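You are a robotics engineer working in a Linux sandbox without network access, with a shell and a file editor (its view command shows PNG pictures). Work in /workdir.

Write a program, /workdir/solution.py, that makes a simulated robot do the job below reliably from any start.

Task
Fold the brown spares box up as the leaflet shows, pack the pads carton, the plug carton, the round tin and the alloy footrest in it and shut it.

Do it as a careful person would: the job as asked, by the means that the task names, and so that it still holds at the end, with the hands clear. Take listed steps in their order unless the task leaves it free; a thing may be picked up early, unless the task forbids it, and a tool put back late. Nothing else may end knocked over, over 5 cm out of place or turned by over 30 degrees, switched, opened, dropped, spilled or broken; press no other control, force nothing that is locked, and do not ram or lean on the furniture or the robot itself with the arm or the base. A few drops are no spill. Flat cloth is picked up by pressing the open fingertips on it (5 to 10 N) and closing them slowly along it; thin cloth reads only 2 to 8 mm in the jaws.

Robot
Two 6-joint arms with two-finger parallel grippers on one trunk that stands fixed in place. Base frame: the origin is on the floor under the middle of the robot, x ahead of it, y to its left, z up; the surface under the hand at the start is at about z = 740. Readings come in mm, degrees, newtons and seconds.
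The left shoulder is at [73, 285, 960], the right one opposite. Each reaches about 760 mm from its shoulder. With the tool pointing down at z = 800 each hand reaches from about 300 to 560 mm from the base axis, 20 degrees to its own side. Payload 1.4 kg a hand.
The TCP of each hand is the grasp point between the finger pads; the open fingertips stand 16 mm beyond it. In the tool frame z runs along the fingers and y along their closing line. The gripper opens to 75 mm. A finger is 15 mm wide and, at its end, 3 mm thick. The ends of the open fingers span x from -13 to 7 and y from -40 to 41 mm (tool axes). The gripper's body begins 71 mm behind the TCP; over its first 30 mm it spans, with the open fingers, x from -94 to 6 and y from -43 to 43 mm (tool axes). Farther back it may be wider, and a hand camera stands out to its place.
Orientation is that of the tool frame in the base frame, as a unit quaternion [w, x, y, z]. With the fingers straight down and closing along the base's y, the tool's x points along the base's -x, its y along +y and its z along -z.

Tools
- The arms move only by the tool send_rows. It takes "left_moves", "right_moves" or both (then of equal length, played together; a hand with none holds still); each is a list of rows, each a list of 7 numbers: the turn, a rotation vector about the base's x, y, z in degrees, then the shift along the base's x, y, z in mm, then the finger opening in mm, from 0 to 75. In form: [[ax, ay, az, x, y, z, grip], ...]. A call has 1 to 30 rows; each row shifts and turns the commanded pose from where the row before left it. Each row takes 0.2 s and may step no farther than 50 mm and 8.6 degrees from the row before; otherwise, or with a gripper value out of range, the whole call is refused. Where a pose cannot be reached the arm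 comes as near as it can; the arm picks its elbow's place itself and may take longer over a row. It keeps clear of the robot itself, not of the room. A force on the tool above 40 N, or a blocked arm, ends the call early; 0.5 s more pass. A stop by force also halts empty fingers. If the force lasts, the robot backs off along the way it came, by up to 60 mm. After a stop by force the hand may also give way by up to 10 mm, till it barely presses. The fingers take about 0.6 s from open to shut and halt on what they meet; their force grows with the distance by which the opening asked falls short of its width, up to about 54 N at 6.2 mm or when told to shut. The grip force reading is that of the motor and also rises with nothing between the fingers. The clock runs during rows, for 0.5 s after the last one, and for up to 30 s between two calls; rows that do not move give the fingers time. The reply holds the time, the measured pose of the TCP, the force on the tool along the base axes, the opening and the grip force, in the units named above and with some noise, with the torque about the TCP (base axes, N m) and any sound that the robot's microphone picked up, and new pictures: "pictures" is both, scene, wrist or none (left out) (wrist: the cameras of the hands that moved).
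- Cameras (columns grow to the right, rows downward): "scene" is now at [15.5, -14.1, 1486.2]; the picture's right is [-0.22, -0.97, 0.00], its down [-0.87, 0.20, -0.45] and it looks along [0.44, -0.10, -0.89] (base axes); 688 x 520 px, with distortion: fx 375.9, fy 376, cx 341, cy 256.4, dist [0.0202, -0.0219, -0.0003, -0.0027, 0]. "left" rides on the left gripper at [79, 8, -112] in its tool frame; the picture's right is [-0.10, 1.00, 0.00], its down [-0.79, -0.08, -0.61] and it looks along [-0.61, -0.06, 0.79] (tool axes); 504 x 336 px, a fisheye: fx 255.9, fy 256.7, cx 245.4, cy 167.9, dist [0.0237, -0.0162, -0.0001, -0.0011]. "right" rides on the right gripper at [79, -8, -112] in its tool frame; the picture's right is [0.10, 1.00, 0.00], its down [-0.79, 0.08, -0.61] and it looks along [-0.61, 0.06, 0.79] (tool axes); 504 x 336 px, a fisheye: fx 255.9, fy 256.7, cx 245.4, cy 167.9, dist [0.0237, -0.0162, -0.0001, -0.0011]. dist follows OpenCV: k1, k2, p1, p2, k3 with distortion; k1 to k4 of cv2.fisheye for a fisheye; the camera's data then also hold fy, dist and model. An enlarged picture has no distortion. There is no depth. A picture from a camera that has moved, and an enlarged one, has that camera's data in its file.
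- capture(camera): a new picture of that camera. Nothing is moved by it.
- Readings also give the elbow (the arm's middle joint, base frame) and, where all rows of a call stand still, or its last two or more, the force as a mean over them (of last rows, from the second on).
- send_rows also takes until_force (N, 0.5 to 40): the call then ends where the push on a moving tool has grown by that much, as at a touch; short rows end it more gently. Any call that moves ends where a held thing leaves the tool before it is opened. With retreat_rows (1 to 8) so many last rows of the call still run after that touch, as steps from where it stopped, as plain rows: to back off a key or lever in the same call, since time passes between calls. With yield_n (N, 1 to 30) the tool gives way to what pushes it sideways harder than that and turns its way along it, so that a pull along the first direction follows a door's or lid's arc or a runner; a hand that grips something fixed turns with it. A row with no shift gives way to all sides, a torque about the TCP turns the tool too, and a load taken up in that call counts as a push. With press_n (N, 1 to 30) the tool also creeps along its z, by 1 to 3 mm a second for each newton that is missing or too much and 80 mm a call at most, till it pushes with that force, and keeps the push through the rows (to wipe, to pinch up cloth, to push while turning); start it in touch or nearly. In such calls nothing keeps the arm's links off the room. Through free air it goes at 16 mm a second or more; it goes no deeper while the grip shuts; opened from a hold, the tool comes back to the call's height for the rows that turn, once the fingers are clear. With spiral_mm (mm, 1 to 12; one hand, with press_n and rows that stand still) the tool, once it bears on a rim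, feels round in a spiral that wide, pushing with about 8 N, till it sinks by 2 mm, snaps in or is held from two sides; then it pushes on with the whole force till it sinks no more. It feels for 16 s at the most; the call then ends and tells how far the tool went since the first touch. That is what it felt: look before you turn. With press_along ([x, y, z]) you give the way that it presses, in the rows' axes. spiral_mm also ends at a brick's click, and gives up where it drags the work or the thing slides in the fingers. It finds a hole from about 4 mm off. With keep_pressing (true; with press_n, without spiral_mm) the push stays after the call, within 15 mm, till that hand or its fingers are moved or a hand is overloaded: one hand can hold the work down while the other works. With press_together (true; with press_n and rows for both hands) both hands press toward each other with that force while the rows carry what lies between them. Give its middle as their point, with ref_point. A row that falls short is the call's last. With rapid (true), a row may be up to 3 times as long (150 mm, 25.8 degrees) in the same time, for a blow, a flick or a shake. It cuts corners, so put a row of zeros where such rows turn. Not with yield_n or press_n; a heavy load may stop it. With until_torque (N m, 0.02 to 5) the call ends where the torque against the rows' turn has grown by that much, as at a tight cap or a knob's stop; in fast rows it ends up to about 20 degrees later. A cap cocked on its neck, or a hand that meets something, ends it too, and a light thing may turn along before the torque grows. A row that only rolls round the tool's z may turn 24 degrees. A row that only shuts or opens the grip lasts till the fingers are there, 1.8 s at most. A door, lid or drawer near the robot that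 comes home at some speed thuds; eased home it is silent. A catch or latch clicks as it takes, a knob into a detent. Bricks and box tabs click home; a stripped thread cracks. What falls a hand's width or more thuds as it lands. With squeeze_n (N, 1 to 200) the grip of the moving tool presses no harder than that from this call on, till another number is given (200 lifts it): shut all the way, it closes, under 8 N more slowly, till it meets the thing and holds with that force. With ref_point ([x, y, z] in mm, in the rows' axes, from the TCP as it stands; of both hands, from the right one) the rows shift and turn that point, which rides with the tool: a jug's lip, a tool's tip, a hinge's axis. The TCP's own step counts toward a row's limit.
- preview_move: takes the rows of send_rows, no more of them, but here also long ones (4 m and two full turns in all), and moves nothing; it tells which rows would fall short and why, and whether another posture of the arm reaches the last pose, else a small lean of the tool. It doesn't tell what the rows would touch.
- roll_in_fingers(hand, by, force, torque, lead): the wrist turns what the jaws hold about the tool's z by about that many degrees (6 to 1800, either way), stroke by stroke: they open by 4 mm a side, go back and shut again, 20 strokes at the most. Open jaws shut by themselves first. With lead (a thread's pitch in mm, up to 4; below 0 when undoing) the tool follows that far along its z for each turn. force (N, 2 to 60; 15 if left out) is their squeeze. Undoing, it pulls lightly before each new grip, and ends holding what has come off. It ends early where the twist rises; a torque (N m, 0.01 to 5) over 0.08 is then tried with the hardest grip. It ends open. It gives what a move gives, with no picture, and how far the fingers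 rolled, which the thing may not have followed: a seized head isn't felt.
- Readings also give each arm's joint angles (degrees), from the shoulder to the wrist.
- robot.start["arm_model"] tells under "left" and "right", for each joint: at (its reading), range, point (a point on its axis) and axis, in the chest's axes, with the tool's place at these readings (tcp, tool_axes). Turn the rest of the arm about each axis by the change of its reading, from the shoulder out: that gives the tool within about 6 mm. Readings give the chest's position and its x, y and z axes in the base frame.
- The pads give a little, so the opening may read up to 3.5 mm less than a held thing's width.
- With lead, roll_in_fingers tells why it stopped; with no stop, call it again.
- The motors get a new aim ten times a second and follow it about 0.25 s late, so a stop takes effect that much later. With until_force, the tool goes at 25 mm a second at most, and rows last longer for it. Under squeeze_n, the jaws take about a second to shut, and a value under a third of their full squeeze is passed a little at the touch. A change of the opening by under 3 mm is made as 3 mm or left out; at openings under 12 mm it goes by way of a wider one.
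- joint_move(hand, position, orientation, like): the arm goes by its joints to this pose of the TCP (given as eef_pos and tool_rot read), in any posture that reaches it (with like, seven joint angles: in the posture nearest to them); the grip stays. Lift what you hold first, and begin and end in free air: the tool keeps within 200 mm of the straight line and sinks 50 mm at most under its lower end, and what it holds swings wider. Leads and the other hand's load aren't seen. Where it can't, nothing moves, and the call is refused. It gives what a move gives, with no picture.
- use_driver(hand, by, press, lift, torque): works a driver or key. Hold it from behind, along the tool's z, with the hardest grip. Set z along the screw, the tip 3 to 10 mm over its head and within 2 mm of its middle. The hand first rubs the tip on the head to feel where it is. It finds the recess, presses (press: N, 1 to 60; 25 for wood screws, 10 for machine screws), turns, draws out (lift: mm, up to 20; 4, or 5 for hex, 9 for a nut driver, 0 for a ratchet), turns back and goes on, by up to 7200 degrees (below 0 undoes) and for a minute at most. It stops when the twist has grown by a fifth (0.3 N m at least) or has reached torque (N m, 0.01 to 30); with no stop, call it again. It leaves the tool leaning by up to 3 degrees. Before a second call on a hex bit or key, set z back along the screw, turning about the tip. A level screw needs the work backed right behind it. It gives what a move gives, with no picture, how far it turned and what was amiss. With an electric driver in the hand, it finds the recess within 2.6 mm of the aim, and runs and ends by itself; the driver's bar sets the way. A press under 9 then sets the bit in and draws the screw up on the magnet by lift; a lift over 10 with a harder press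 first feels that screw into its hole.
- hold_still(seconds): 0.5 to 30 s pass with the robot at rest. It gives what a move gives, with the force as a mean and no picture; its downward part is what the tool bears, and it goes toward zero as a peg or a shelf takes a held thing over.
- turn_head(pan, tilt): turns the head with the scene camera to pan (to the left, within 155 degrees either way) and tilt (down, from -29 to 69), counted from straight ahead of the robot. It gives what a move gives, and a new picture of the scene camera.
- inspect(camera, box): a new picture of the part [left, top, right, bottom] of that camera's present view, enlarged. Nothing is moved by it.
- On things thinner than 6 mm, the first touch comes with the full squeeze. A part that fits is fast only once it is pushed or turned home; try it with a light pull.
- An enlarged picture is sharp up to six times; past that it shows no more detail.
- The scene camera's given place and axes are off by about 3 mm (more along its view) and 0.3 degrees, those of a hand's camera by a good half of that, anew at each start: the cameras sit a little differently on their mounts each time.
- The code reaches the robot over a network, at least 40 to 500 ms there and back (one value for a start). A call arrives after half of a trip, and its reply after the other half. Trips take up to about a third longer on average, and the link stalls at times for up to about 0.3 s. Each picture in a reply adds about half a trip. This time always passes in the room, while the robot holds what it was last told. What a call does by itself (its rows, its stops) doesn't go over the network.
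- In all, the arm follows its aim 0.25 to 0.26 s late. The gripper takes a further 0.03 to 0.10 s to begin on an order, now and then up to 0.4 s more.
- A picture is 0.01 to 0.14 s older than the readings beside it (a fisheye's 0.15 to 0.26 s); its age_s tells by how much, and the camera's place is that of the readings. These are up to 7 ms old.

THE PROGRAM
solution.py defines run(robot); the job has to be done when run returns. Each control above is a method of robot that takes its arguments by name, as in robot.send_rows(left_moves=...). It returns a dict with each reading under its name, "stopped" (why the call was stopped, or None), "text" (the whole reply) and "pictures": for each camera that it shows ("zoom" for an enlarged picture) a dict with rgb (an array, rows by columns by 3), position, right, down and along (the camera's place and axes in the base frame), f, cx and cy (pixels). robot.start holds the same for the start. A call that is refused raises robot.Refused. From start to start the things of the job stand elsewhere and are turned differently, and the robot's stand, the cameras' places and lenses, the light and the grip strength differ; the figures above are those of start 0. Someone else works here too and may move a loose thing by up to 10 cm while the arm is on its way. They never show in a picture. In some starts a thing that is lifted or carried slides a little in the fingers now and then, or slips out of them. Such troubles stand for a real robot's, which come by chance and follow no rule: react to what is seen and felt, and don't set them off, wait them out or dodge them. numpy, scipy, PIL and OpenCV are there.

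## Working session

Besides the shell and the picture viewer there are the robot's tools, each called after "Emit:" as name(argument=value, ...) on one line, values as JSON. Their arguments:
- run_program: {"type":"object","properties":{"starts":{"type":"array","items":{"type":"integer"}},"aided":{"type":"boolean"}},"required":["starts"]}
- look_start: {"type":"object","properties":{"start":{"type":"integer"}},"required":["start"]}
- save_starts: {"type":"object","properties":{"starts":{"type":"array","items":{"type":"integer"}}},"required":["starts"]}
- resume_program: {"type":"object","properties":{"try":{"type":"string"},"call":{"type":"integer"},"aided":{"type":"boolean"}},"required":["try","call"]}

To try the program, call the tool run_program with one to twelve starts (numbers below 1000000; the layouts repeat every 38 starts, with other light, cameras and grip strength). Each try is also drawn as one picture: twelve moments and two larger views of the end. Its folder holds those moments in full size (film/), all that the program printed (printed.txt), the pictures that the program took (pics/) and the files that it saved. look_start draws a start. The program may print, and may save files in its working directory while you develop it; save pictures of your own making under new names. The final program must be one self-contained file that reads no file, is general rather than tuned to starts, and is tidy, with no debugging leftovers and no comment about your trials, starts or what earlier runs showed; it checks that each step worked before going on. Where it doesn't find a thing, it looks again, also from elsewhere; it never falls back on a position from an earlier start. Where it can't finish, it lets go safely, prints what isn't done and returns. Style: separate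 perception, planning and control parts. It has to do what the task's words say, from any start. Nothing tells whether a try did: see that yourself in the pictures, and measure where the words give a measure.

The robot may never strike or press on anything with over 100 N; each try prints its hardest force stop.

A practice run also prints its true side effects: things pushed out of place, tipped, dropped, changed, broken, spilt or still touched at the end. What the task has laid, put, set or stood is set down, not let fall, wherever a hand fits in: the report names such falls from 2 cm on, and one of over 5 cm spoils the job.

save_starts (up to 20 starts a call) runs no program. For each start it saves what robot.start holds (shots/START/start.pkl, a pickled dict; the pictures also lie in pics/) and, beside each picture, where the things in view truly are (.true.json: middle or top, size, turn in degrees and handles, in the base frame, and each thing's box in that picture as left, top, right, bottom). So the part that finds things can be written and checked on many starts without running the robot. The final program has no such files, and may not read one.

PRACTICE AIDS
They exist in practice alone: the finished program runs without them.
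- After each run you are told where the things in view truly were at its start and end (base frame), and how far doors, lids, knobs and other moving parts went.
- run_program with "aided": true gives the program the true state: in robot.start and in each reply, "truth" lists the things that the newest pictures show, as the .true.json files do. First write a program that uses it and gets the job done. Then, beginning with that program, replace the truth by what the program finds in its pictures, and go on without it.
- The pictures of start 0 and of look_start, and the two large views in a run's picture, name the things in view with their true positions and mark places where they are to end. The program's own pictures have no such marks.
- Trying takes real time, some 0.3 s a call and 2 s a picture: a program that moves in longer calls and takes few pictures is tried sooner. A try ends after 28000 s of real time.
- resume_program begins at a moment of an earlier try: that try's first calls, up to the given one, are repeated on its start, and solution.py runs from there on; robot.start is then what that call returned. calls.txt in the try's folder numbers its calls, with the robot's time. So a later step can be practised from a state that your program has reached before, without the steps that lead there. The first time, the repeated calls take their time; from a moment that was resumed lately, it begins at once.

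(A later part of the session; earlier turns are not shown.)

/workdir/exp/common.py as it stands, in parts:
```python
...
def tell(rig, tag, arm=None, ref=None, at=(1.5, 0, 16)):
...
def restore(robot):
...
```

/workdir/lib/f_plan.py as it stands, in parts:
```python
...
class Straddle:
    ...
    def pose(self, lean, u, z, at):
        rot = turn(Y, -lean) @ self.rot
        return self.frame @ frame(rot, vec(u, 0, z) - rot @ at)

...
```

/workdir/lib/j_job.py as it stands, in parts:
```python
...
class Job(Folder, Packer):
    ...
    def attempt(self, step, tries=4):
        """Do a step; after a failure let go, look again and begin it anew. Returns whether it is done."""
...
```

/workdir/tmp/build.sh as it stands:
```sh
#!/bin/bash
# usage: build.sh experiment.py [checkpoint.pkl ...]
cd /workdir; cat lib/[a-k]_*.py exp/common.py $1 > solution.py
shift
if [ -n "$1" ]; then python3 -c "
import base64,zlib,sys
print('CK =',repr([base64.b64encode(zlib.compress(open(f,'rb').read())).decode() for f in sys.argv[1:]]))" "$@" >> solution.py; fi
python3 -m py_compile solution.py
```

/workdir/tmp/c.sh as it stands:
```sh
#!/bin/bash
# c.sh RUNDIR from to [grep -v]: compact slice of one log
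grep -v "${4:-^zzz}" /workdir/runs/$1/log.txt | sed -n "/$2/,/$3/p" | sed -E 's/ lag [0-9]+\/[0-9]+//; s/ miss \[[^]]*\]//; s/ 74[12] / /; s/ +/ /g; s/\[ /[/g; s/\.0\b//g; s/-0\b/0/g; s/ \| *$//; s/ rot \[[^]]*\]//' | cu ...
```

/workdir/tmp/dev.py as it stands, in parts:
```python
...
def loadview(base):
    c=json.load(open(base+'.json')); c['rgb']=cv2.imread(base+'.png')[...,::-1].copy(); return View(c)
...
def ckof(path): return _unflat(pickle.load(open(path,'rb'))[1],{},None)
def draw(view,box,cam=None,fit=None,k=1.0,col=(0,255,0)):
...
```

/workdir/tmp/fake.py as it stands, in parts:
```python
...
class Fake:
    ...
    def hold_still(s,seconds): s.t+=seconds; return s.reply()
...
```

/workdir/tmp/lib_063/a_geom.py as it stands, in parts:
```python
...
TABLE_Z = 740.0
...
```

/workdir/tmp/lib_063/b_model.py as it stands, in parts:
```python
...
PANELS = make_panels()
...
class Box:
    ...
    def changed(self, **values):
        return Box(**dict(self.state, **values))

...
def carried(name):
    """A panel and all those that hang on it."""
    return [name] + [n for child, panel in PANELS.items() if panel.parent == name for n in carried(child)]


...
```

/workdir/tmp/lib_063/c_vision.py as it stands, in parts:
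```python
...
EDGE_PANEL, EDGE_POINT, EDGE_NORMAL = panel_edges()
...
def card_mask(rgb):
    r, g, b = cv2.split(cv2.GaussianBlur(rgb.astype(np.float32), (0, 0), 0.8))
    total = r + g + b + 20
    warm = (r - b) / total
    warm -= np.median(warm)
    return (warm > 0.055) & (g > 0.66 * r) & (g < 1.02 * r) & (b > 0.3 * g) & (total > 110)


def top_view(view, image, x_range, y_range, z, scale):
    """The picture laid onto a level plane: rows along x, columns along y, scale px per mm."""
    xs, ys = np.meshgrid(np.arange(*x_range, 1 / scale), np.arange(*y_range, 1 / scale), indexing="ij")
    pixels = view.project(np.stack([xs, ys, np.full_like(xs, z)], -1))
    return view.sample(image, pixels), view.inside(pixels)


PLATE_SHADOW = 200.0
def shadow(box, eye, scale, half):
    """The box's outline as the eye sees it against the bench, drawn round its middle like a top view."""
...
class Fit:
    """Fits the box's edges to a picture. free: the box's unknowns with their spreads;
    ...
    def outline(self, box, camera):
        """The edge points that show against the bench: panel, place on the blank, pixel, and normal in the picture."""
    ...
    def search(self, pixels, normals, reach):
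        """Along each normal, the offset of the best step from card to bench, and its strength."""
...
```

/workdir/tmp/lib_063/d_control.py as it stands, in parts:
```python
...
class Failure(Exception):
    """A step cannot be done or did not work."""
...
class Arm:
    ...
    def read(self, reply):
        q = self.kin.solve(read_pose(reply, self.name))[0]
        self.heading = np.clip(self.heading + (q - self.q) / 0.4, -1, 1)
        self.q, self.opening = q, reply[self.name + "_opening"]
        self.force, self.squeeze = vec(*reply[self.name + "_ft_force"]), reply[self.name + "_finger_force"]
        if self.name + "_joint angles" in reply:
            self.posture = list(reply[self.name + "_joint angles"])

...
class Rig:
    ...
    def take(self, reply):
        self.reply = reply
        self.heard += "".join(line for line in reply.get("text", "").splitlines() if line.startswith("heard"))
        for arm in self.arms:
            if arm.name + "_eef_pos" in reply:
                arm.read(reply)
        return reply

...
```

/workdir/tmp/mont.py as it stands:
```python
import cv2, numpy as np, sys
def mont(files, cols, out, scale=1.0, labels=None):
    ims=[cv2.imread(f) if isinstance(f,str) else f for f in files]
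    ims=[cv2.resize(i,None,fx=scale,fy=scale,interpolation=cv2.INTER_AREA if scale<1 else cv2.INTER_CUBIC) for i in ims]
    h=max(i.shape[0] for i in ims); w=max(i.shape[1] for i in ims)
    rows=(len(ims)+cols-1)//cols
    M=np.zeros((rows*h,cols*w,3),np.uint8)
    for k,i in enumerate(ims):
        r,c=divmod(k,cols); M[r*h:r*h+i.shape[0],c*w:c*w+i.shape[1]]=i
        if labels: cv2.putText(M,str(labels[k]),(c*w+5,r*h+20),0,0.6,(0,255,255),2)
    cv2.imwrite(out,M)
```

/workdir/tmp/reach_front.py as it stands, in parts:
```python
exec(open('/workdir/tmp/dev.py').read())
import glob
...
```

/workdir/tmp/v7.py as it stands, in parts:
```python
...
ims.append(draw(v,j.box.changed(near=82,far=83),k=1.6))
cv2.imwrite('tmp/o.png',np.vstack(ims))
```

Emit:
resume_program(try="056_start23", call=615, aided=true)

```text
start 23: the program ran to its end; ended at 1740 s after 89 calls; force stops 2, the hardest at 40 N; side effects: none; picture: runs/064_start23/film.png
truly, at the start (base frame, mm): brown spares box middle [452.0, 61.0, 741.0], turned -5.0 degrees; pads carton middle [259.0, -254.0, 750.0], turned 86.0 degrees; brown spares box inside top [452.0, 62.0, 743.0], turned -5.0 degrees; plug carton middle [587.0, -304.0, 750.0], turned -89.0 degrees; round tin middle [416.0, -264.0, 750.0], turned -146.0 degrees; alloy footrest middle [343.0, -297.0, 750.0], turned -91.0 degrees; brown spares box left front ear middle [325.0, -42.0, 741.0], turned to -0.0 degrees (shut 90.0, open 0.0); brown spares box left side middle [334.0, 70.0, 741.0], turned to 0.0 degrees (shut 90.0, open 0.0); brown spares box front wall middle [443.0, -52.0, 741.0], turned to -0.0 degrees (shut 90.0, open 0.0); brown spares box wall top middle [440.0, -82.0, 741.0], turned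 to -0.0 degrees (shut 90.0, open 0.0); brown spares box left back ear middle [344.0, 182.0, 741.0], turned to 0.0 degrees (shut 90.0, open 0.0); brown spares box inner wall middle [438.0, -111.0, 741.0], turned to -0.0 degrees (shut 90.0, open 0.0); brown spares box back wall middle [461.0, 173.0, 741.0], turned to -0.0 degrees (shut 90.0, open 0.0); brown spares box right front ear middle [560.0, -61.0, 741.0], turned to -0.0 degrees (shut 90.0, open 0.0); brown spares box right side middle [570.0, 51.0, 741.0], turned to 0.0 degrees (shut 90.0, open 0.0); brown spares box left lid wing middle [363.0, 293.0, 741.0], turned to 0.0 degrees (shut 90.0, open 0.0)
truly, at the end (base frame, mm): brown spares box middle [381.0, -76.0, 741.0], turned 3.0 degrees; pads carton middle [376.0, -42.0, 753.0], turned 92.0 degrees; brown spares box inside top [380.0, -74.0, 743.0], turned 3.0 degrees; round tin middle [370.0, -110.0, 753.0], turned -60.0 degrees; alloy footrest middle [323.0, -71.0, 753.0], turned -89.0 degrees; brown spares box left front ear middle [322.0, -162.0, 768.0], turned to 89.6 degrees (shut 90.0, open 0.0); brown spares box wall top middle [384.0, -159.0, 795.0], turned to 87.7 degrees (shut 90.0, open 0.0); brown spares box front wall middle [384.0, -162.0, 768.0], turned to 89.5 degrees (shut 90.0, open 0.0); brown spares box inner wall middle [384.0, -155.0, 769.0], turned to 91.5 degrees (shut 90.0, open 0.0); brown spares box lid flap middle [384.0, -151.0, 773.0], turned to 87.6 degrees (shut 90.0, open 0.0); brown spares box right front ear middle [447.0, -156.0, 768.0], turned to 89.6 degrees (shut 90.0, open 0.0)
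truly, parts that move: brown spares box left front ear turns from 90 (shut) to 0 (open) degrees: -0 at the start, -19.1 to 150.4 on the way, 89.6 at the end; brown spares box left side turns from 90 (shut) to 0 (open) degrees: 0 at the start, 0 to 145.5 on the way, 89.2 at the end; brown spares box front wall turns from 90 (shut) to 0 (open) degrees: -0 at the start, -0.5 to 95.7 on the way, 89.5 at the end; brown spares box wall top turns from 90 (shut) to 0 (open) degrees: -0 at the start, -0.9 to 89.3 on the way, 87.7 at the end; brown spares box left back ear turns from 90 (shut) to 0 (open) degrees: 0 at the start, -19.2 to 172 on the way, 89.7 at the end; brown spares box inner wall turns from 90 (shut) to 0 (open) degrees: -0 at the start, -0 to 123.2 on the way, 91.5 at the end; brown spares box back wall turns from 90 (shut) to 0 (open) degrees: -0 at the start, -1 to 90.6 on the way, 87.6 at the end; brown spares box right front ear turns from 90 (shut) to 0 (open) degrees: -0 at the start, -23 to 149.8 on the way, 89.6 at the end
```

```bash
cd /workdir; tmp/c.sh 064_start23 "restored" "zzzz" | sed -E 's/ g [0-9.]+ gF [0-9]+//; s/ pads\(.*0\)//; s/^\[[0-9.]+\]//' | cut -c1-150
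```

```text
restored 615 1557.7 1558.2
 look HEAD True #619 n 228 sup 0.81 chi 0 box 382 -79 2 (387 -80 2) back 35(0) lid 2(0)
 look r True #621 n 144 sup 0.78 chi 11 box 381 -83 1.8 (387 -80 2) 
 hold r tip [-5 -67 53] off [-5 5 -5] F [-6 -4 14] | (387 -80 2 0) rest(330 -75 75
 half l tip [4 53 85] off [4 3 0] F [-6 7 3] | lid=51 back=91 far_back=93 far_wing=98 
TRIAL 4 5
 low l tip [4 46 76] off [4 3 0] F [-5 6 5] | lid=65 near_wing=96 
 flap 64/9 short -2 extra 0.4 left [0 0 0] lid 65 flap 60 back 91 r tip [0 -100 84] off [0 3 0] F [1 0 -5]
 flap 64/-4 short 3 extra 0.2 left [-1 0 0] lid 65 flap 72 back 91 r tip [0 -91 76] off [0 -2 -2] F [-3 -5 0] | flap=72 
 flap 64/-16 short 6 extra 1 left [0 -1 1] lid 65 flap 88 back 91 r tip [0 -81 69] off [0 -4 -7] F [1 -4 -1] | flap=88 
 flap 64/-16 short 3 extra 1.5 left [0 -1 1] lid 64 flap 92 back 91 r tip [0 -78 68] off [0 -1 -8] F [-1 -4 -1] | flap=92 
 flap 64/-26 short -7 extra 0.5 left [0 -1 1] lid 65 flap 119 back 91 r tip [-1 -58 72] off [-1 9 -4] F [0 -3 0] | flap=119 
 flap 69/-25 short -7 extra 0.5 left [0 -2 2] lid 70 flap 124 back 91 r tip [-2 -59 73] off [-2 9 -2] F [1 -2 1] | flap=124 lid=70 
 flap 73/-22 short -5 extra -1.2 left [0 -2 1] lid 74 flap 119 back 91 r tip [-2 -65 70] off [-2 6 -2] F [-1 -2 2] | flap=119 lid=74 
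 flap 78/-19 short -2 extra -1.6 left [0 -2 1] lid 80 flap 113 back 91 r tip [-3 -70 62] off [-3 4 -4] F [-3 -2 2] | flap=113 lid=80 
 up again r tip [-2 -68 80] off [-2 0 1] F [2 -5 -2] | lid=74 
TRIAL -4 -6
 low l tip [2 43 75] off [2 0 -1] F [8 -3 3] | lid=72 flap=70 
 flap 64/9 short -3 extra 0.5 left [0 0 0] lid 72 flap 73 back 91 r tip [2 -91 75] off [2 4 2] F [-8 -2 1] | flap=73 
 flap 64/-4 short -5 extra -1.3 left [0 0 0] lid 72 flap 102 back 90 r tip [2 -74 69] off [2 7 2] F [-7 -5 1] | flap=102 
 flap 64/-16 short 0 extra -1.3 left [0 0 1] lid 72 flap 112 back 90 r tip [2 -68 69] off [2 2 4] F [0 -4 4] | flap=112 
 flap 64/-26 short 10 extra 0.2 left [0 3 1] lid 78 flap 111 back 87 r tip [2 -65 64] off [2 -6 -1] F [0 -6 4] | lid=78 back=87 
 flap 64/-26 short 10 extra 1.7 left [-1 3 1] lid 78 flap 111 back 86 r tip [2 -65 63] off [2 -5 -2] F [0 -7 3] | far_back=90 near_back=90 
 flap 64/-26 short 10 extra 3.3 left [-1 3 1] lid 78 flap 111 back 86 r tip [1 -64 63] off [1 -5 -2] F [-1 -6 4]
 flap 69/-25 short 4 extra 3.9 left [0 5 1] lid 77 flap 122 back 86 r tip [1 -56 67] off [1 4 3] F [1 -6 3] | flap=122 
 flap 73/-22 short -4 extra 3.3 left [0 5 1] lid 79 flap 132 back 86 r tip [0 -51 64] off [0 12 4] F [0 -3 2] | (385 -81 2 0) flap=132 
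 flap 78/-19 short -7 extra 2.2 left [0 2 2] lid 79 flap 136 back 90 r tip [0 -54 55] off [0 12 0] F [1 -3 1] | flap=136 back=90 
 up again r tip [-1 -57 72] off [-1 2 4] F [2 -8 -1] | flap=117 lid=75 back=86 
TRIAL 4 -6
 low l tip [1 44 76] off [1 1 0] F [7 -4 4] | lid=69 flap=78 back=90 
 flap 64/9 short -5 extra 0.7 left [0 0 0] lid 69 flap 78 back 90 r tip [3 -98 75] off [3 5 2] F [-7 -1 0]
 flap 64/-4 short -7 extra -1.7 left [-1 0 0] lid 71 flap 89 back 90 r tip [4 -81 71] off [4 8 4] F [-5 -2 1] | flap=89 lid=71 
 flap 64/-16 short -4 extra -2.3 left [0 -1 1] lid 72 flap 105 back 90 r tip [4 -72 68] off [4 6 3] F [-2 -3 1] | rest(327 -76 753 -89 0) flap=105 
 flap 64/-26 short 0 extra -2.3 left [0 -1 1] lid 73 flap 114 back 90 r tip [3 -67 66] off [3 1 1] F [-1 -4 3] | flap=114 
 flap 69/-25 short -3 extra -2.7 left [0 0 1] lid 73 flap 118 back 90 r tip [2 -64 66] off [3 4 1] F [-1 -1 2] | flap=118 
 flap 73/-22 short -4 extra -3 left [0 0 1] lid 76 flap 115 back 90 r tip [1 -66 59] off [1 5 -1] F [-2 -1 2] | plug(432 -76 753 91 0) flap=115 lid=76
 flap 78/-19 short -3 extra -3 left [0 0 2] lid 80 flap 112 back 90 r tip [0 -69 54] off [0 4 -1] F [-4 -1 2] | flap=112 lid=80 
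 up again r tip [1 -69 68] off [1 -2 0] F [-1 -4 -4] | tin(373 -116 753 -60 0) lid=75 
TRIAL -4 5
 low l tip [1 43 75] off [1 0 -1] F [5 -2 2] | flap=95 
 flap 64/9 short -3 extra 0.4 left [0 0 0] lid 74 flap 95 back 90 r tip [-1 -91 85] off [-1 3 1] F [-4 -1 -3]
 flap 64/-4 short -5 extra -1.2 left [-1 0 0] lid 74 flap 99 back 90 r tip [3 -74 83] off [3 7 4] F [-5 -5 1] | flap=99 
 flap 64/-16 short 4 extra 0.6 left [-1 0 1] lid 76 flap 108 back 90 r tip [3 -72 79] off [3 -2 3] F [-1 -5 3] | flap=108 
 flap 64/-26 short 13 extra 1.2 left [-1 2 1] lid 80 flap 110 back 86 r tip [2 -68 76] off [2 -9 0] F [2 -6 3] | flap=110 lid=80 back=86 
 flap 64/-26 short 13 extra 3.1 left [-1 2 1] lid 80 flap 110 back 86 r tip [2 -67 75] off [2 -8 -1] F [1 -8 3]
 flap 64/-26 short 13 extra 5 left [-1 2 1] lid 81 flap 110 back 86 r tip [2 -67 75] off [2 -7 -1] F [4 -8 3]
 flap 69/-25 short 10 extra 5 left [-1 8 0] lid 80 flap 119 back 86 r tip [0 -59 77] off [0 1 2] F [-1 -7 4] | (383 -77 2 0) plug
 flap 69/-25 short 10 extra 5 left [-1 8 0] lid 80 flap 120 back 86 r tip [0 -59 78] off [0 2 2] F [-1 -8 4]
 flap 69/-25 short 10 extra 5 left [-2 8 0] lid 80 flap 120 back 86 r tip [0 -58 77] off [0 2 2] F [-2 -8 3]
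 flap 73/-22 short 6 extra 5 left [-2 9 0] lid 82 flap 130 back 87 r tip [-1 -57 73] off [-1 6 2] F [0 -7 4] | flap=130 
 flap 73/-22 short 6 extra 5 left [-2 9 0] lid 82 flap 130 back 87 r tip [-1 -56 73] off [-1 7 2] F [1 -8 3]
 flap 73/-22 short 5 extra 5 left [-2 9 0] lid 82 flap 130 back 87 r tip [-1 -56 73] off [-1 7 2] F [0 -7 3]
 flap 78/-19 short 3 extra 5 left [-3 9 1] lid 84 flap 133 back 87 r tip [-1 -56 65] off [-1 9 0] F [-1 -6 2] | (382 -75 2 0) flap=133 lid=84 
 up again r tip [-1 -55 85] off [-1 4 6] F [0 -9 0] | flap
 low l tip [-3 49 75] off [-3 6 -1] F [6 -3 2] | lid=73 flap=78 back=90 
 flap 64/9 short -5 extra 0.7 r tip [4 -94 82] off [4 5 3] F [-6 -1 1]
 left l tip [-3 49 75] off [-3 6 -1] F [2 1 3]
 flap 64/-4 short -9 extra -2.1 r tip [4 -75 78] off [4 11 5] F [-6 -3 2] | flap=84 
 left l tip [-3 48 75] off [-3 5 -1] F [5 2 4]
 flap 64/-16 short 0 extra -2.1 r tip [4 -72 77] off [4 1 6] F [-1 -4 6] | flap=87 
 left l tip [-3 48 74] off [-3 5 -2] F [0 4 8]
 flap 64/-26 short 10 extra 0.6 r tip [3 -72 75] off [3 -8 4] F [2 -5 6]
 left l tip [-3 48 74] off [-3 5 -2] F [7 1 13]
 flap 64/-26 short 10 extra 0.8 r tip [3 -71 75] off [3 -8 4] F [3 -6 7]
 left l tip [-3 48 73] off [-3 5 -3] F [4 4 11]
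 flap 64/-26 short 10 extra 2.3 r tip [3 -71 75] off [3 -7 4] F [2 -9 6] | flap=88 
 left l tip [-3 48 74] off [-3 5 -2] F [3 3 11]
 flap 69/-25 short -5 extra 1.6 r tip [2 -55 73] off [2 9 2] F [2 -4 3] | flap=124 lid=76 back=88 
 left l tip [-3 49 69] off [-3 8 -3] F [-4 10 14]
 flap 73/-22 short -9 extra 0.2 r tip [2 -55 69] off [2 12 3] F [0 -2 1] | flap=130 back=90 
 left l tip [-3 46 67] off [-3 6 -2] F [-3 10 14]
 flap 78/-19 short -7 extra 0.9 r tip [0 -61 59] off [0 9 -2] F [-1 -1 2] | flap=122 lid=81 
 left l tip [-3 43 63] off [-3 5 -2] F [-4 11 14]
 flap 82/-15 short -3 extra -1.3 r tip [0 -69 58] off [0 4 -2] F [-5 -2 2] | flap=100 lid=84 
 left l tip [-3 43 60] off [-3 5 -2] F [-5 10 13]
 out l tip [-2 43 59] off [-2 5 -2] F [-7 9 7] | lid=90 flap=90 
 home 3 r tip [-1 -65 49] off [-1 0 -5] F [1 0 4] | flap=88 lid=92 
 shut | back=88 
 look HEAD True #701 n 163 sup 0.83 chi 11 box 376 -77 2.6 (381 -76 3) 
 overhang 0
 end
```

```bash
cd /workdir; cat > exp/lid.py <<'E'
def run(robot):
    job = restore(robot)
    stance, count = lid_stance, [0]
    def once(box, lid, *a):
        if lid == 73 and not count[0]:
            count[0] = 1
            raise Failure("forced")
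        return stance(box, lid, *a)
    globals()['lid_stance'] = once
    job.attempt(job.close, 2)
    job.attempt(job.let_go); job.rig.take(job.rig.robot.hold_still(seconds=10)); tell(job.rig, 'end')
E
tmp/build.sh exp/lid.py runs/056_start23/ck_16_615.pkl
```

```text
(no output)
```

Emit:
resume_program(try="056_start23", call=615, aided=true)

```text
start 23: the program ran to its end; ended at 1646 s after 39 calls; force stops 0; side effects: none; picture: runs/065_start23/film.png
truly, at the start (base frame, mm): brown spares box middle [452.0, 61.0, 741.0], turned -5.0 degrees; pads carton middle [259.0, -254.0, 750.0], turned 86.0 degrees; brown spares box inside top [452.0, 62.0, 743.0], turned -5.0 degrees; plug carton middle [587.0, -304.0, 750.0], turned -89.0 degrees; round tin middle [416.0, -264.0, 750.0], turned -146.0 degrees; alloy footrest middle [343.0, -297.0, 750.0], turned -91.0 degrees; brown spares box left front ear middle [325.0, -42.0, 741.0], turned to -0.0 degrees (shut 90.0, open 0.0); brown spares box left side middle [334.0, 70.0, 741.0], turned to 0.0 degrees (shut 90.0, open 0.0); brown spares box front wall middle [443.0, -52.0, 741.0], turned to -0.0 degrees (shut 90.0, open 0.0); brown spares box wall top middle [440.0, -82.0, 741.0], turned to -0.0 degrees (shut 90.0, open 0.0); brown spares box left back ear middle [344.0, 182.0, 741.0], turned to 0.0 degrees (shut 90.0, open 0.0); brown spares box inner wall middle [438.0, -111.0, 741.0], turned to -0.0 degrees (shut 90.0, open 0.0); brown spares box back wall middle [461.0, 173.0, 741.0], turned to -0.0 degrees (shut 90.0, open 0.0); brown spares box right front ear middle [560.0, -61.0, 741.0], turned to -0.0 degrees (shut 90.0, open 0.0); brown spares box right side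 middle [570.0, 51.0, 741.0], turned to 0.0 degrees (shut 90.0, open 0.0); brown spares box left lid wing middle [363.0, 293.0, 741.0], turned to 0.0 degrees (shut 90.0, open 0.0)
truly, at the end (base frame, mm): brown spares box middle [386.0, -80.0, 741.0], turned 2.0 degrees; pads carton middle [382.0, -46.0, 753.0], turned 91.0 degrees; brown spares box inside top [386.0, -78.0, 743.0], turned 2.0 degrees; plug carton middle [434.0, -75.0, 753.0], turned 91.0 degrees; round tin middle [376.0, -115.0, 753.0], turned -60.0 degrees; alloy footrest middle [329.0, -75.0, 753.0], turned -89.0 degrees; brown spares box wall top middle [389.0, -163.0, 795.0], turned to 88.3 degrees (shut 90.0, open 0.0); brown spares box front wall middle [390.0, -166.0, 768.0], turned to 89.5 degrees (shut 90.0, open 0.0); brown spares box inner wall middle [389.0, -159.0, 769.0], turned to 90.9 degrees (shut 90.0, open 0.0)
truly, parts that move: brown spares box left front ear turns from 90 (shut) to 0 (open) degrees: -0 at the start, -0 to -0 on the way, -0 at the end; brown spares box left side turns from 90 (shut) to 0 (open) degrees: 0 at the start, 0 to 89.2 on the way, 89.1 at the end; brown spares box front wall turns from 90 (shut) to 0 (open) degrees: -0 at the start, -0 to 90.5 on the way, 89.5 at the end; brown spares box wall top turns from 90 (shut) to 0 (open) degrees: -0 at the start, -0 to 88.5 on the way, 88.3 at the end; brown spares box left back ear turns from 90 (shut) to 0 (open) degrees: 0 at the start, 0 to 93.1 on the way, 89.7 at the end; brown spares box inner wall turns from 90 (shut) to 0 (open) degrees: -0 at the start, -0 to 90.9 on the way, 90.9 at the end; brown spares box back wall turns from 90 (shut) to 0 (open) degrees: -0 at the start, -0 to 90.6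 on the way, 48.4 at the end; brown spares box right front ear turns from 90 (shut) to 0 (open) degrees: -0 at the start, -0 to -0 on the way, -0 at the end
Trouble: forced
Trouble: the box is not seen clearly
```

```bash
cd /workdir; tmp/c.sh 065_start23 "restored" "zzzz" | sed -E 's/ g [0-9.]+ gF [0-9]+//; s/ pads\(.*0\)//; s/^\[[0-9.]+\]//' | cut -c1-150
```

```text
restored 615 1557.7 1558.2
 look HEAD True #619 n 229 sup 0.81 chi 0 box 382 -79 2 (387 -80 2) back 35(0) lid 2(0)
 look r True #621 n 133 sup 0.77 chi 8 box 380 -83 2 (387 -80 2) 
 hold r tip [-5 -67 52] off [-5 5 -5] F [-5 -3 13] | (387 -80 2 0) rest(330 -75 75
 half l tip [4 53 85] off [4 4 0] F [-5 6 4] | lid=51 back=91 far_wing=98 
 low l tip [4 46 76] off [4 3 0] F [-7 6 5] | lid=65 
 flap 64/9 short -1 extra 0.1 r tip [1 -97 79] off [1 1 0] F [-7 -3 0]
 left l tip [4 46 76] off [4 3 0] F [-4 6 5]
 flap 64/-4 short 2 extra 0.2 r tip [1 -86 70] off [1 0 -4] F [-5 -6 -2] | flap=80 
 left l tip [4 45 76] off [4 2 0] F [-2 8 7]
 flap 64/-16 short 3 extra 0.6 r tip [0 -74 65] off [0 -1 -6] F [0 -4 0] | flap=97 
 left l tip [3 45 75] off [3 2 -1] F [-2 8 10]
 flap 64/-26 short -2 extra 0.3 r tip [0 -59 67] off [0 4 -4] F [2 -3 0] | flap=117 
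 left l tip [3 45 74] off [3 3 -1] F [0 8 12]
 flap 69/-25 short -5 extra 0.4 r tip [-1 -58 69] off [-1 7 -1] F [-1 -1 2] | flap=124 lid=70 
 left l tip [3 43 70] off [3 2 -2] F [-3 9 14]
TROUBLE forced
 look HEAD False #642 n 17 sup 0.06 chi 8 box 367 -105 -24.7 (386 -80 2) back 36(91) lid 3(70) flap 58(124)
 look HEAD False #644 n 17 sup 0.07 chi 8 box 375 -111 -23.8 (386 -80 2) back 50(91) lid 3(70) flap 58(124)
 look HEAD False #646 n 178 sup 0.58 chi 8 box 382 -83 2.2 (386 -80 2) back 75(91) lid 4(70) flap 58(124)
 weak look 0.48 n 89
 weak look 0.47 n 86
 look r False #648 n 86 sup 0.47 chi 8 box 382 -83 2.2 (386 -80 2) back 75(91) lid 4(70) flap 58(70)
 look HEAD False #651 n 178 sup 0.58 chi 8 box 382 -84 2.2 (386 -80 2) back 75(91) lid 4(70) flap 58(70)
 look HEAD False #653 n 177 sup 0.58 chi 8 box 382 -84 2.2 (386 -80 2) back 75(91) lid 4(70) flap 58(70)
TROUBLE the box is not seen clearly
 end
```

```bash
cd /workdir; sed -n 1,215p lib/c_vision.py; cat tmp/dev.py; ls runs/065_start23 runs/065_start23/pics
```

```text
# ======================================================================
# Perception: the box
# ======================================================================

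def in_polygon(points, polygon):
    x, y = points[:, :1], points[:, 1:2]
    a, b = polygon, np.roll(polygon, -1, 0)
    dy = np.where(b[:, 1] == a[:, 1], 1e-9, b[:, 1] - a[:, 1])
    crossing = ((a[:, 1] > y) != (b[:, 1] > y)) & (x < a[:, 0] + (y - a[:, 1]) * (b[:, 0] - a[:, 0]) / dy)
    return crossing.sum(1) % 2 == 1


def panel_edges(spacing=4.0):
    """Points along the panels' edges: panel, place and outward normal."""
    rows = []
    loops = [(n, panel.outline, 1) for n, panel in enumerate(PANELS.values())] + [(0, slot, -1) for slot in SLOTS]
    for n, loop, sense in loops:
        for a, b in sides(loop):
            length = np.linalg.norm(b - a)
            if length < 7:
                continue
            normal = vec(b[1] - a[1], a[0] - b[0]) / length
            if in_polygon(np.array([(a + b) / 2 + 0.1 * normal]), loop)[0]:
                normal = -normal
            for s in np.linspace(2.5, length - 2.5, int(length / spacing)):
                rows.append([n, *(a + (b - a) * s / length), *(sense * normal)])
    rows = np.array(rows)
    return rows[:, 0].astype(int), rows[:, 1:3], rows[:, 3:5]


EDGE_PANEL, EDGE_POINT, EDGE_NORMAL = panel_edges()


def cast(frames, eye, points):
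    """For rays from the eye through the points: the first panel met (-1: none) and how far along (1: at the point)."""
    nearest, which = np.full(len(points), np.inf), np.full(len(points), -1)
    for n, (name, panel) in enumerate(PANELS.items()):
        back = inverse(frames[name])
        start, ends = apply(back, eye), apply(back, points)
        level = CARD if start[2] > CARD / 2 else 0.0
        share = (level - start[2]) / np.where(ends[:, 2] == start[2], 1e-9, ends[:, 2] - start[2])
        hits = start[:2] + share[:, None] * (ends[:, :2] - start[:2])
        met = (share > 0) & (share < nearest) & in_polygon(hits, panel.outline)
        if panel.parent is None:
            met &= ~(in_polygon(hits, SLOTS[0]) | in_polygon(hits, SLOTS[1]))
        nearest[met], which[met] = share[met], n
    return which, nearest


def brownness(rgb):
    """High on the card, low on the bench, the robot and the leaflet."""
    r, g, b = cv2.split(cv2.GaussianBlur(rgb.astype(np.float32), (0, 0), 0.6))
    return (r - b) + 0.35 * g


def card_mask(rgb):
    r, g, b = cv2.split(cv2.GaussianBlur(rgb.astype(np.float32), (0, 0), 0.8))
    total = r + g + b + 20
    warm = (r - b) / total
    warm -= np.median(warm)
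    return (warm > 0.055) & (g > 0.66 * r) & (g < 1.02 * r) & (b > 0.3 * g) & (total > 110)


def top_view(view, image, x_range, y_range, z, scale):
    """The picture laid onto a level plane: rows along x, columns along y, scale px per mm."""
    xs, ys = np.meshgrid(np.arange(*x_range, 1 / scale), np.arange(*y_range, 1 / scale), indexing="ij")
    pixels = view.project(np.stack([xs, ys, np.full_like(xs, z)], -1))
    return view.sample(image, pixels), view.inside(pixels)


PLATE_SHADOW = 200.0


def shadow(box, eye, scale, half):
    """The box's outline as the eye sees it against the bench, drawn round its middle like a top view."""
    shape = np.zeros((2 * half + 1, 2 * half + 1), np.float32)
    for slab in box.slabs():
        points = eye + (slab - eye) * (TABLE_Z - eye[2]) / (slab[:, 2:] - eye[2]) - box.pose[:3, 3]
        cv2.fillConvexPoly(shape, cv2.convexHull(np.round(16 * (points[:, 1::-1] * scale + half)).astype(np.int32)), 1.0, shift=4)
    return shape


def find_box(view, box, yaws):
    """Match the outline of a box with these folds at each turn. Returns it, and the share of it that looks like card."""
    scale, x0, y0, half = 0.25, -300.0, -800.0, 100
    card, seen = top_view(view, card_mask(view.rgb).astype(np.float32), (x0, 1200), (y0, 1200), TABLE_Z, scale)
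    seen[:int((PLATE_SHADOW - x0) * scale)] = False
    evidence = np.where(seen, 1.6 * card - 0.6, 0).astype(np.float32)
    best = None
    for yaw in yaws:
        shape = shadow(box.changed(yaw=yaw), view.pose[:3, 3], scale, half)
        rim = cv2.dilate(shape, np.ones((7, 7))) - shape
        _, score, _, (col, row) = cv2.minMaxLoc(cv2.matchTemplate(evidence, shape - rim, cv2.TM_CCORR))
        if best is None or score > best[0]:
            patch = np.s_[row:row + 2 * half + 1, col:col + 2 * half + 1]
            share = (card[patch] * seen[patch] * shape).sum() / shape.sum()
            best = score, box.changed(x=x0 + (row + half) / scale, y=y0 + (col + half) / scale, yaw=yaw), share
    return best[1:]


def overhang(view, box):
    """How many square centimetres of card stand out beyond the outline that the box should have."""
    scale, half = 0.5, 200
    ranges = [(box[axis] - half / scale, box[axis] + (half + 0.5) / scale) for axis in "xy"]
    card = top_view(view, card_mask(view.rgb).astype(np.float32), *ranges, TABLE_Z, scale)[0] > 0.5
    shape = cv2.dilate(shadow(box, view.pose[:3, 3], scale, half), np.ones((5, 5)))
    labels = cv2.connectedComponents((card | (shape > 0)).astype(np.uint8))[1]
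    beyond = ((labels == labels[half, half]) & (shape == 0)).astype(np.uint8)
    return cv2.morphologyEx(beyond, cv2.MORPH_OPEN, np.ones((2, 2))).sum() / scale ** 2 / 100


class Fit:
    """Fits the box's edges to a picture. free: the box's unknowns with their spreads;
    camera: the spreads (mm, degrees) of the camera's own pose, if that is unknown too."""

    def __init__(self, view, box, free=None, camera=None, blocked=None, pivot=None, skip=()):
        self.view, self.start, self.blocked = view, box, blocked
        self.used = np.array([name not in skip for name in PANELS])[EDGE_PANEL]
        self.names = list(free or {})
        spreads = [free[name] for name in self.names]
        self.spreads = vec(*spreads, *(np.repeat(camera, 3) if camera else ()))
        self.values = np.zeros(len(self.spreads))
        self.pivot = view.pose[:3, 3] if pivot is None else pivot
        self.image = brownness(view.rgb)
        self.support, self.count, self.errors = 0.0, 0, self.spreads

    def unpack(self, values):
        box = self.start.changed(**{n: self.start[n] + v for n, v in zip(self.names, values)})
        rest = values[len(self.names):]
        if len(rest) == 0:
            return box, self.view.pose
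        return box, frame(pos=rest[:3]) @ about(self.pivot, rest[3:], 1.0) @ self.view.pose

    @staticmethod
    def place(box, panels, points):
        frames = np.array(list(box.frames().values()))[panels]
        return np.einsum("nij,nj->ni", frames[:, :3, :3], points) + frames[:, :3, 3]

    def outline(self, box, camera):
        """The edge points that show against the bench: panel, place on the blank, pixel, and normal in the picture."""
        frames, eye = box.frames(), camera[:3, 3]
        above = vec(*[apply(inverse(f), eye)[2] > CARD / 2 for f in frames.values()])
        local = np.c_[EDGE_POINT, CARD * above[EDGE_PANEL]]
        outward = np.c_[EDGE_NORMAL, np.zeros(len(local))]
        points = self.place(box, EDGE_PANEL, local)
        pixels = self.view.project(points, camera)
        along = self.view.project(self.place(box, EDGE_PANEL, local + np.cross(outward, Z)), camera) - pixels
        across = self.view.project(self.place(box, EDGE_PANEL, local + outward), camera) - pixels
        normals = along[:, ::-1] * (1, -1) / np.maximum(np.linalg.norm(along, axis=1, keepdims=True), 1e-6)
        width = (normals * across).sum(1)
        normals *= np.sign(width)[:, None]
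        ok = self.used & self.view.inside(pixels, 4) & (np.abs(width) > 0.25 * np.linalg.norm(along, axis=1))
        ok &= cast(frames, eye, self.place(box, EDGE_PANEL, local - outward))[0] == EDGE_PANEL
        for step in (1.0, 4.0):
            ok &= cast(frames, eye, self.place(box, EDGE_PANEL, local + step * outward))[0] < 0
        if self.blocked is not None:
            ok &= ~self.blocked(points, eye)
        return EDGE_PANEL[ok], local[ok], pixels[ok], normals[ok]

    def search(self, pixels, normals, reach):
        """Along each normal, the offset of the best step from card to bench, and its strength."""
        steps = np.arange(-reach - 2, reach + 2.01, 0.5)
        profile = self.view.sample(self.image, pixels[:, None] + steps[None, :, None] * normals[:, None])
        fall = profile[:, :-4] - profile[:, 4:]
        offsets = steps[2:-2]
        best = np.argmax((fall * np.exp(-0.5 * (offsets / (1.2 * reach)) ** 2))[:, 1:-1], axis=1) + 1
        rows = np.arange(len(best))
        left, mid, right = fall[rows, best - 1], fall[rows, best], fall[rows, best + 1]
        shift = np.clip((left - right) / np.minimum(2 * (left - 2 * mid + right), -1e-6), -1, 1)
        return offsets[best] + 0.5 * shift, mid

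    def locate(self, shift, angle):
        """The slide of the box on the bench, within these bounds, that lays its outline best on the picture's edges."""
        panels, local, pixels, normals = self.outline(self.start, self.view.pose)
        if len(panels) < 8:
            return np.eye(4)
        points, centre = self.place(self.start, panels, local), self.start.pose[:3, 3]
        width = 5.0 * self.view.focal[0] / np.median(np.linalg.norm(points - self.view.pose[:3, 3], axis=1))
        image = cv2.GaussianBlur(self.image, (0, 0), 0.3 * width)
        steps = np.arange(-shift, shift + 1, 4.0)
        slides = np.array([(x, y, 0) for x in steps for y in steps])
        best = None
        for yaw in np.arange(-angle, angle + 0.1, 1.5):
            pixels = self.view.project(apply(about(centre, Z, yaw), points[::2]) + slides[:, None])
            fall = self.view.sample(image, pixels - width * normals[::2]) - self.view.sample(image, pixels + width * normals[::2])
            scores = (np.clip(fall, -10, 25) * self.view.inside(pixels, 2)).mean(1) - 0.01 * np.linalg.norm(slides, axis=1)
            if best is None or scores.max() > best[0]:
                best = scores.max(), frame(pos=slides[scores.argmax()]) @ about(centre, Z, yaw)
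        return best[1]

    def scan(self, name, angles):
        """The fold of one crease at which the edges that hang on it fit best."""
        box, camera = self.unpack(self.values)
        self.used = np.isin(EDGE_PANEL, [list(PANELS).index(n) for n in carried(name)])
        scores = []
        for angle in angles:
            _, _, pixels, normals = self.outline(box.changed(**{name: angle}), camera)
            strength = self.search(pixels, normals, 2.5)[1] if len(pixels) else np.zeros(0)
            scores.append(np.clip(strength - 8, -8, 20).sum() - 0.1 * abs(angle - box[name]))
        return float(angles[np.argmax(scores)])

    def run(self, reach):
        """Refine, starting with a search of reach pixels to either side."""
        while True:
            box, camera = self.unpack(self.values)
            panels, local, pixels, normals = self.outline(box, camera)
            if len(panels) < 8:
                self.support, self.count = 0.0, 0
                break
            offsets, strength = self.search(pixels, normals, reach)
            strong = strength > max(6.0, 0.25 * np.percentile(strength, 80))
            slopes = []
            for nudge in 0.05 * np.eye(len(self.values)):
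import sys,glob,json,pickle,os
sys.path.insert(0,'/workdir/tmp')
from mont import mont
for f in sorted(glob.glob('/workdir/lib/[a-j]_*.py')): exec(compile(open(f).read(),f,'exec'))
np.set_printoptions(linewidth=200,suppress=True,precision=1)
TRUTH={}; log=print; truth_of=lambda r:{}; tell=seen=lambda *a,**k:None
def loadview(base):
    c=json.load(open(base+'.json')); c['rgb']=cv2.imread(base+'.png')[...,::-1].copy(); return View(c)
def startof(s): return pickle.load(open(f'/workdir/shots/{s%38}/start.pkl','rb'))
def truthof(s):
    T={}
    for c in ('scene','left','right'):
        for t in json.load(open(f'/workdir/shots/{s%38}/pics/000_{c}.true.json'))['things']: T[t['name']]=t
    return T
class Stub:
    def __init__(s,n): s.start=startof(n); s.calls=0
def jobof(n): return Job(Stub(n))
def _unflat(o, seen, robot):
    if isinstance(o, tuple) and o and isinstance(o[0], str) and o[0][:1] == '@':
        if o[0] == '@robot': return robot
        if o[0] == '@ref': return seen[o[1]]
        x = seen[o[1]] = object.__new__(globals()[o[2]]); x.__dict__.update(_unflat(o[3], seen, robot)); return x
    if isinstance(o, dict): return {k: _unflat(v, seen, robot) for k, v in o.items()}
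    if isinstance(o, (list, tuple)): return type(o)(_unflat(v, seen, robot) for v in o)
    return o
def ckof(path): return _unflat(pickle.load(open(path,'rb'))[1],{},None)
def draw(view,box,cam=None,fit=None,k=1.0,col=(0,255,0)):
    im=cv2.resize(view.rgb[...,::-1].copy(),None,fx=k,fy=k,interpolation=cv2.INTER_CUBIC)
    fr=box.frames()
    for n,p in PANELS.items():
        o=p.outline; pts=np.concatenate([np.linspace(a,b,8) for a,b in zip(o,np.roll(o,-1,0))])
        uv=(view.project(apply(fr[n],np.c_[pts,np.full(len(pts),CARD)]),cam)+0.5)*k-0.5
        cv2.polylines(im,[np.round(np.clip(uv,-5e3,5e3)*8).astype(np.int32)],True,col,1,cv2.LINE_AA,3)
    if fit is not None and fit.count:
        for p,g in zip(fit.pixels,fit.good): cv2.circle(im,tuple(int(x) for x in (p+0.5)*k),1,(255,255,0) if g else (0,0,255),-1)
    return im
runs/065_start23:
calls.txt
film
film.png
joints.txt
log.txt
pics
printed.txt
solution.py

runs/065_start23/pics:
678_right.json
678_right.png
679_scene.json
679_scene.png
681_scene.json
681_scene.png
682_zoom.json
682_zoom.png
684_right.json
684_right.png
704_scene.json
704_scene.png
705_zoom.json
705_zoom.png
706_scene.json
706_scene.png
707_zoom.json
707_zoom.png
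708_scene.json
708_scene.png
709_zoom.json
709_zoom.png
711_right.json
711_right.png
713_scene.json
713_scene.png
714_zoom.json
714_zoom.png
715_scene.json
715_scene.png
716_zoom.json
716_zoom.png
```

```bash
cd /workdir; cat > tmp/t1.py <<'E'
exec(open('/workdir/tmp/dev.py').read())
import time
def score_box(view, box, yaws):
    scale, x0, y0, half = 0.25, -300.0, -800.0, 100
    card, seen = top_view(view, card_mask(view.rgb).astype(np.float32), (x0, 1200), (y0, 1200), TABLE_Z, scale)
    seen[:int((PLATE_SHADOW - x0) * scale)] = False
    evidence = np.where(seen, 1.6 * card - 0.6, 0).astype(np.float32)
    best = None
    for yaw in yaws:
        shape = shadow(box.changed(yaw=yaw), view.pose[:3, 3], scale, half)
        rim = cv2.dilate(shape, np.ones((7, 7))) - shape
        _, score, _, (col, row) = cv2.minMaxLoc(cv2.matchTemplate(evidence, shape - rim, cv2.TM_CCORR))
        if best is None or score > best[0]: best = score, box.changed(x=x0 + (row + half) / scale, y=y0 + (col + half) / scale, yaw=yaw)
    return best
job=ckof('runs/056_start23/ck_16_615.pkl')
for pic,z in (('681_scene','682_zoom'),('715_scene','716_zoom')):
    v=loadview('runs/065_start23/pics/'+pic); v.pose=job.eyes.level@v.given
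    t=time.time()
    for back in (35,50,65,82):
        print(back,[ (round(s), round(b['x']),round(b['y']),round(b['yaw'])) for s,b in (score_box(v,job.box.changed(back=back,lid=lid),2+np.arange(-12,13,4.)) for lid in (3,20,38,58))])
    print(time.time()-t)
    zv=loadview('runs/065_start23/pics/'+z); zv.pose=job.eyes.level@zv.given
    box=job.box.changed(x=382,y=-82,yaw=2.2)
    t=time.time()
    for back in range(30,90,8):
        row=[]
        for lid in range(0,70,8):
            f=Fit(zv,box.changed(back=back,lid=lid)); f.used=np.isin(EDGE_PANEL,[list(PANELS).index(n) for n in carried('back')])
            _,_,px,nm=f.outline(f.start,zv.pose); st=f.search(px,nm,6)[1]
            row.append(round(np.clip(st-8,-8,20).sum()))
        print(back,row)
    print(time.time()-t)
cv2.imwrite('tmp/o.png',draw(zv,box.changed(back=48,lid=33)))
E
python3 tmp/t1.py
```

```text
35 [(5186, 380, -76, 2), (4148, 380, -76, 6), (3444, 380, 16, 2), (3101, 396, 72, -10)]
50 [(3984, 380, -76, 6), (3434, 380, 16, 2), (3126, 396, 72, -10), (2785, 384, 96, 10)]
65 [(3345, 376, 28, 2), (3015, 396, 80, -10), (2680, 388, 112, 14), (2559, 388, 112, 14)]
82 [(2801, 400, 96, -10), (2542, 388, 124, 14), (2405, 384, 124, 14), (2366, 404, 128, 2)]
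0.9326894283294678
30 [672, 2456, 1387, 163, 69, -8, -14, -158, 78]
38 [2198, 553, -104, -49, -68, -111, -281, 25, -147]
46 [6, -237, -160, -102, -198, -392, -19, -166, -289]
54 [-386, -273, -402, -419, -538, -115, -282, -430, -456]
62 [-491, -620, -611, -637, -217, -329, -528, -545, -603]
70 [-743, -727, -738, -212, -476, -617, -587, -658, -635]
78 [-768, -751, -239, -593, -587, -593, -652, -565, -686]
86 [-606, -179, -315, -259, -186, -194, -302, -276, -195]
1.7915122509002686
35 [(1343, 380, -132, -10), (1833, 380, -136, -10), (2440, 384, -104, -10), (3098, 384, -76, 2)]
50 [(1877, 380, -120, -10), (2429, 380, -96, -10), (3303, 380, -76, 2), (2330, 376, -68, 10)]
65 [(2498, 380, -100, -2), (3179, 380, -72, 2), (2175, 376, -56, 10), (1848, 380, -76, 2)]
82 [(2702, 380, -52, 2), (1950, 376, -36, 10), (1575, 380, -76, 2), (1750, 372, -68, 6)]
1.0334177017211914
30 [-442, -395, -349, -629, -706, -680, -672, -422, 425]
38 [-351, -283, -622, -645, -596, -543, 249, 385, -147]
46 [-334, -623, -606, -502, -296, 2379, 328, -42, -49]
54 [-616, -514, -403, 21, 2516, 102, -138, -278, -303]
62 [-596, -459, 287, -353, -86, -274, -439, -452, -538]
70 [-187, 235, -713, -211, -468, -617, -585, -661, -639]
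78 [680, -723, -126, -571, -575, -590, -642, -573, -683]
86 [-556, -84, -528, -479, -428, -424, -518, -517, -434]
1.9871013164520264
```

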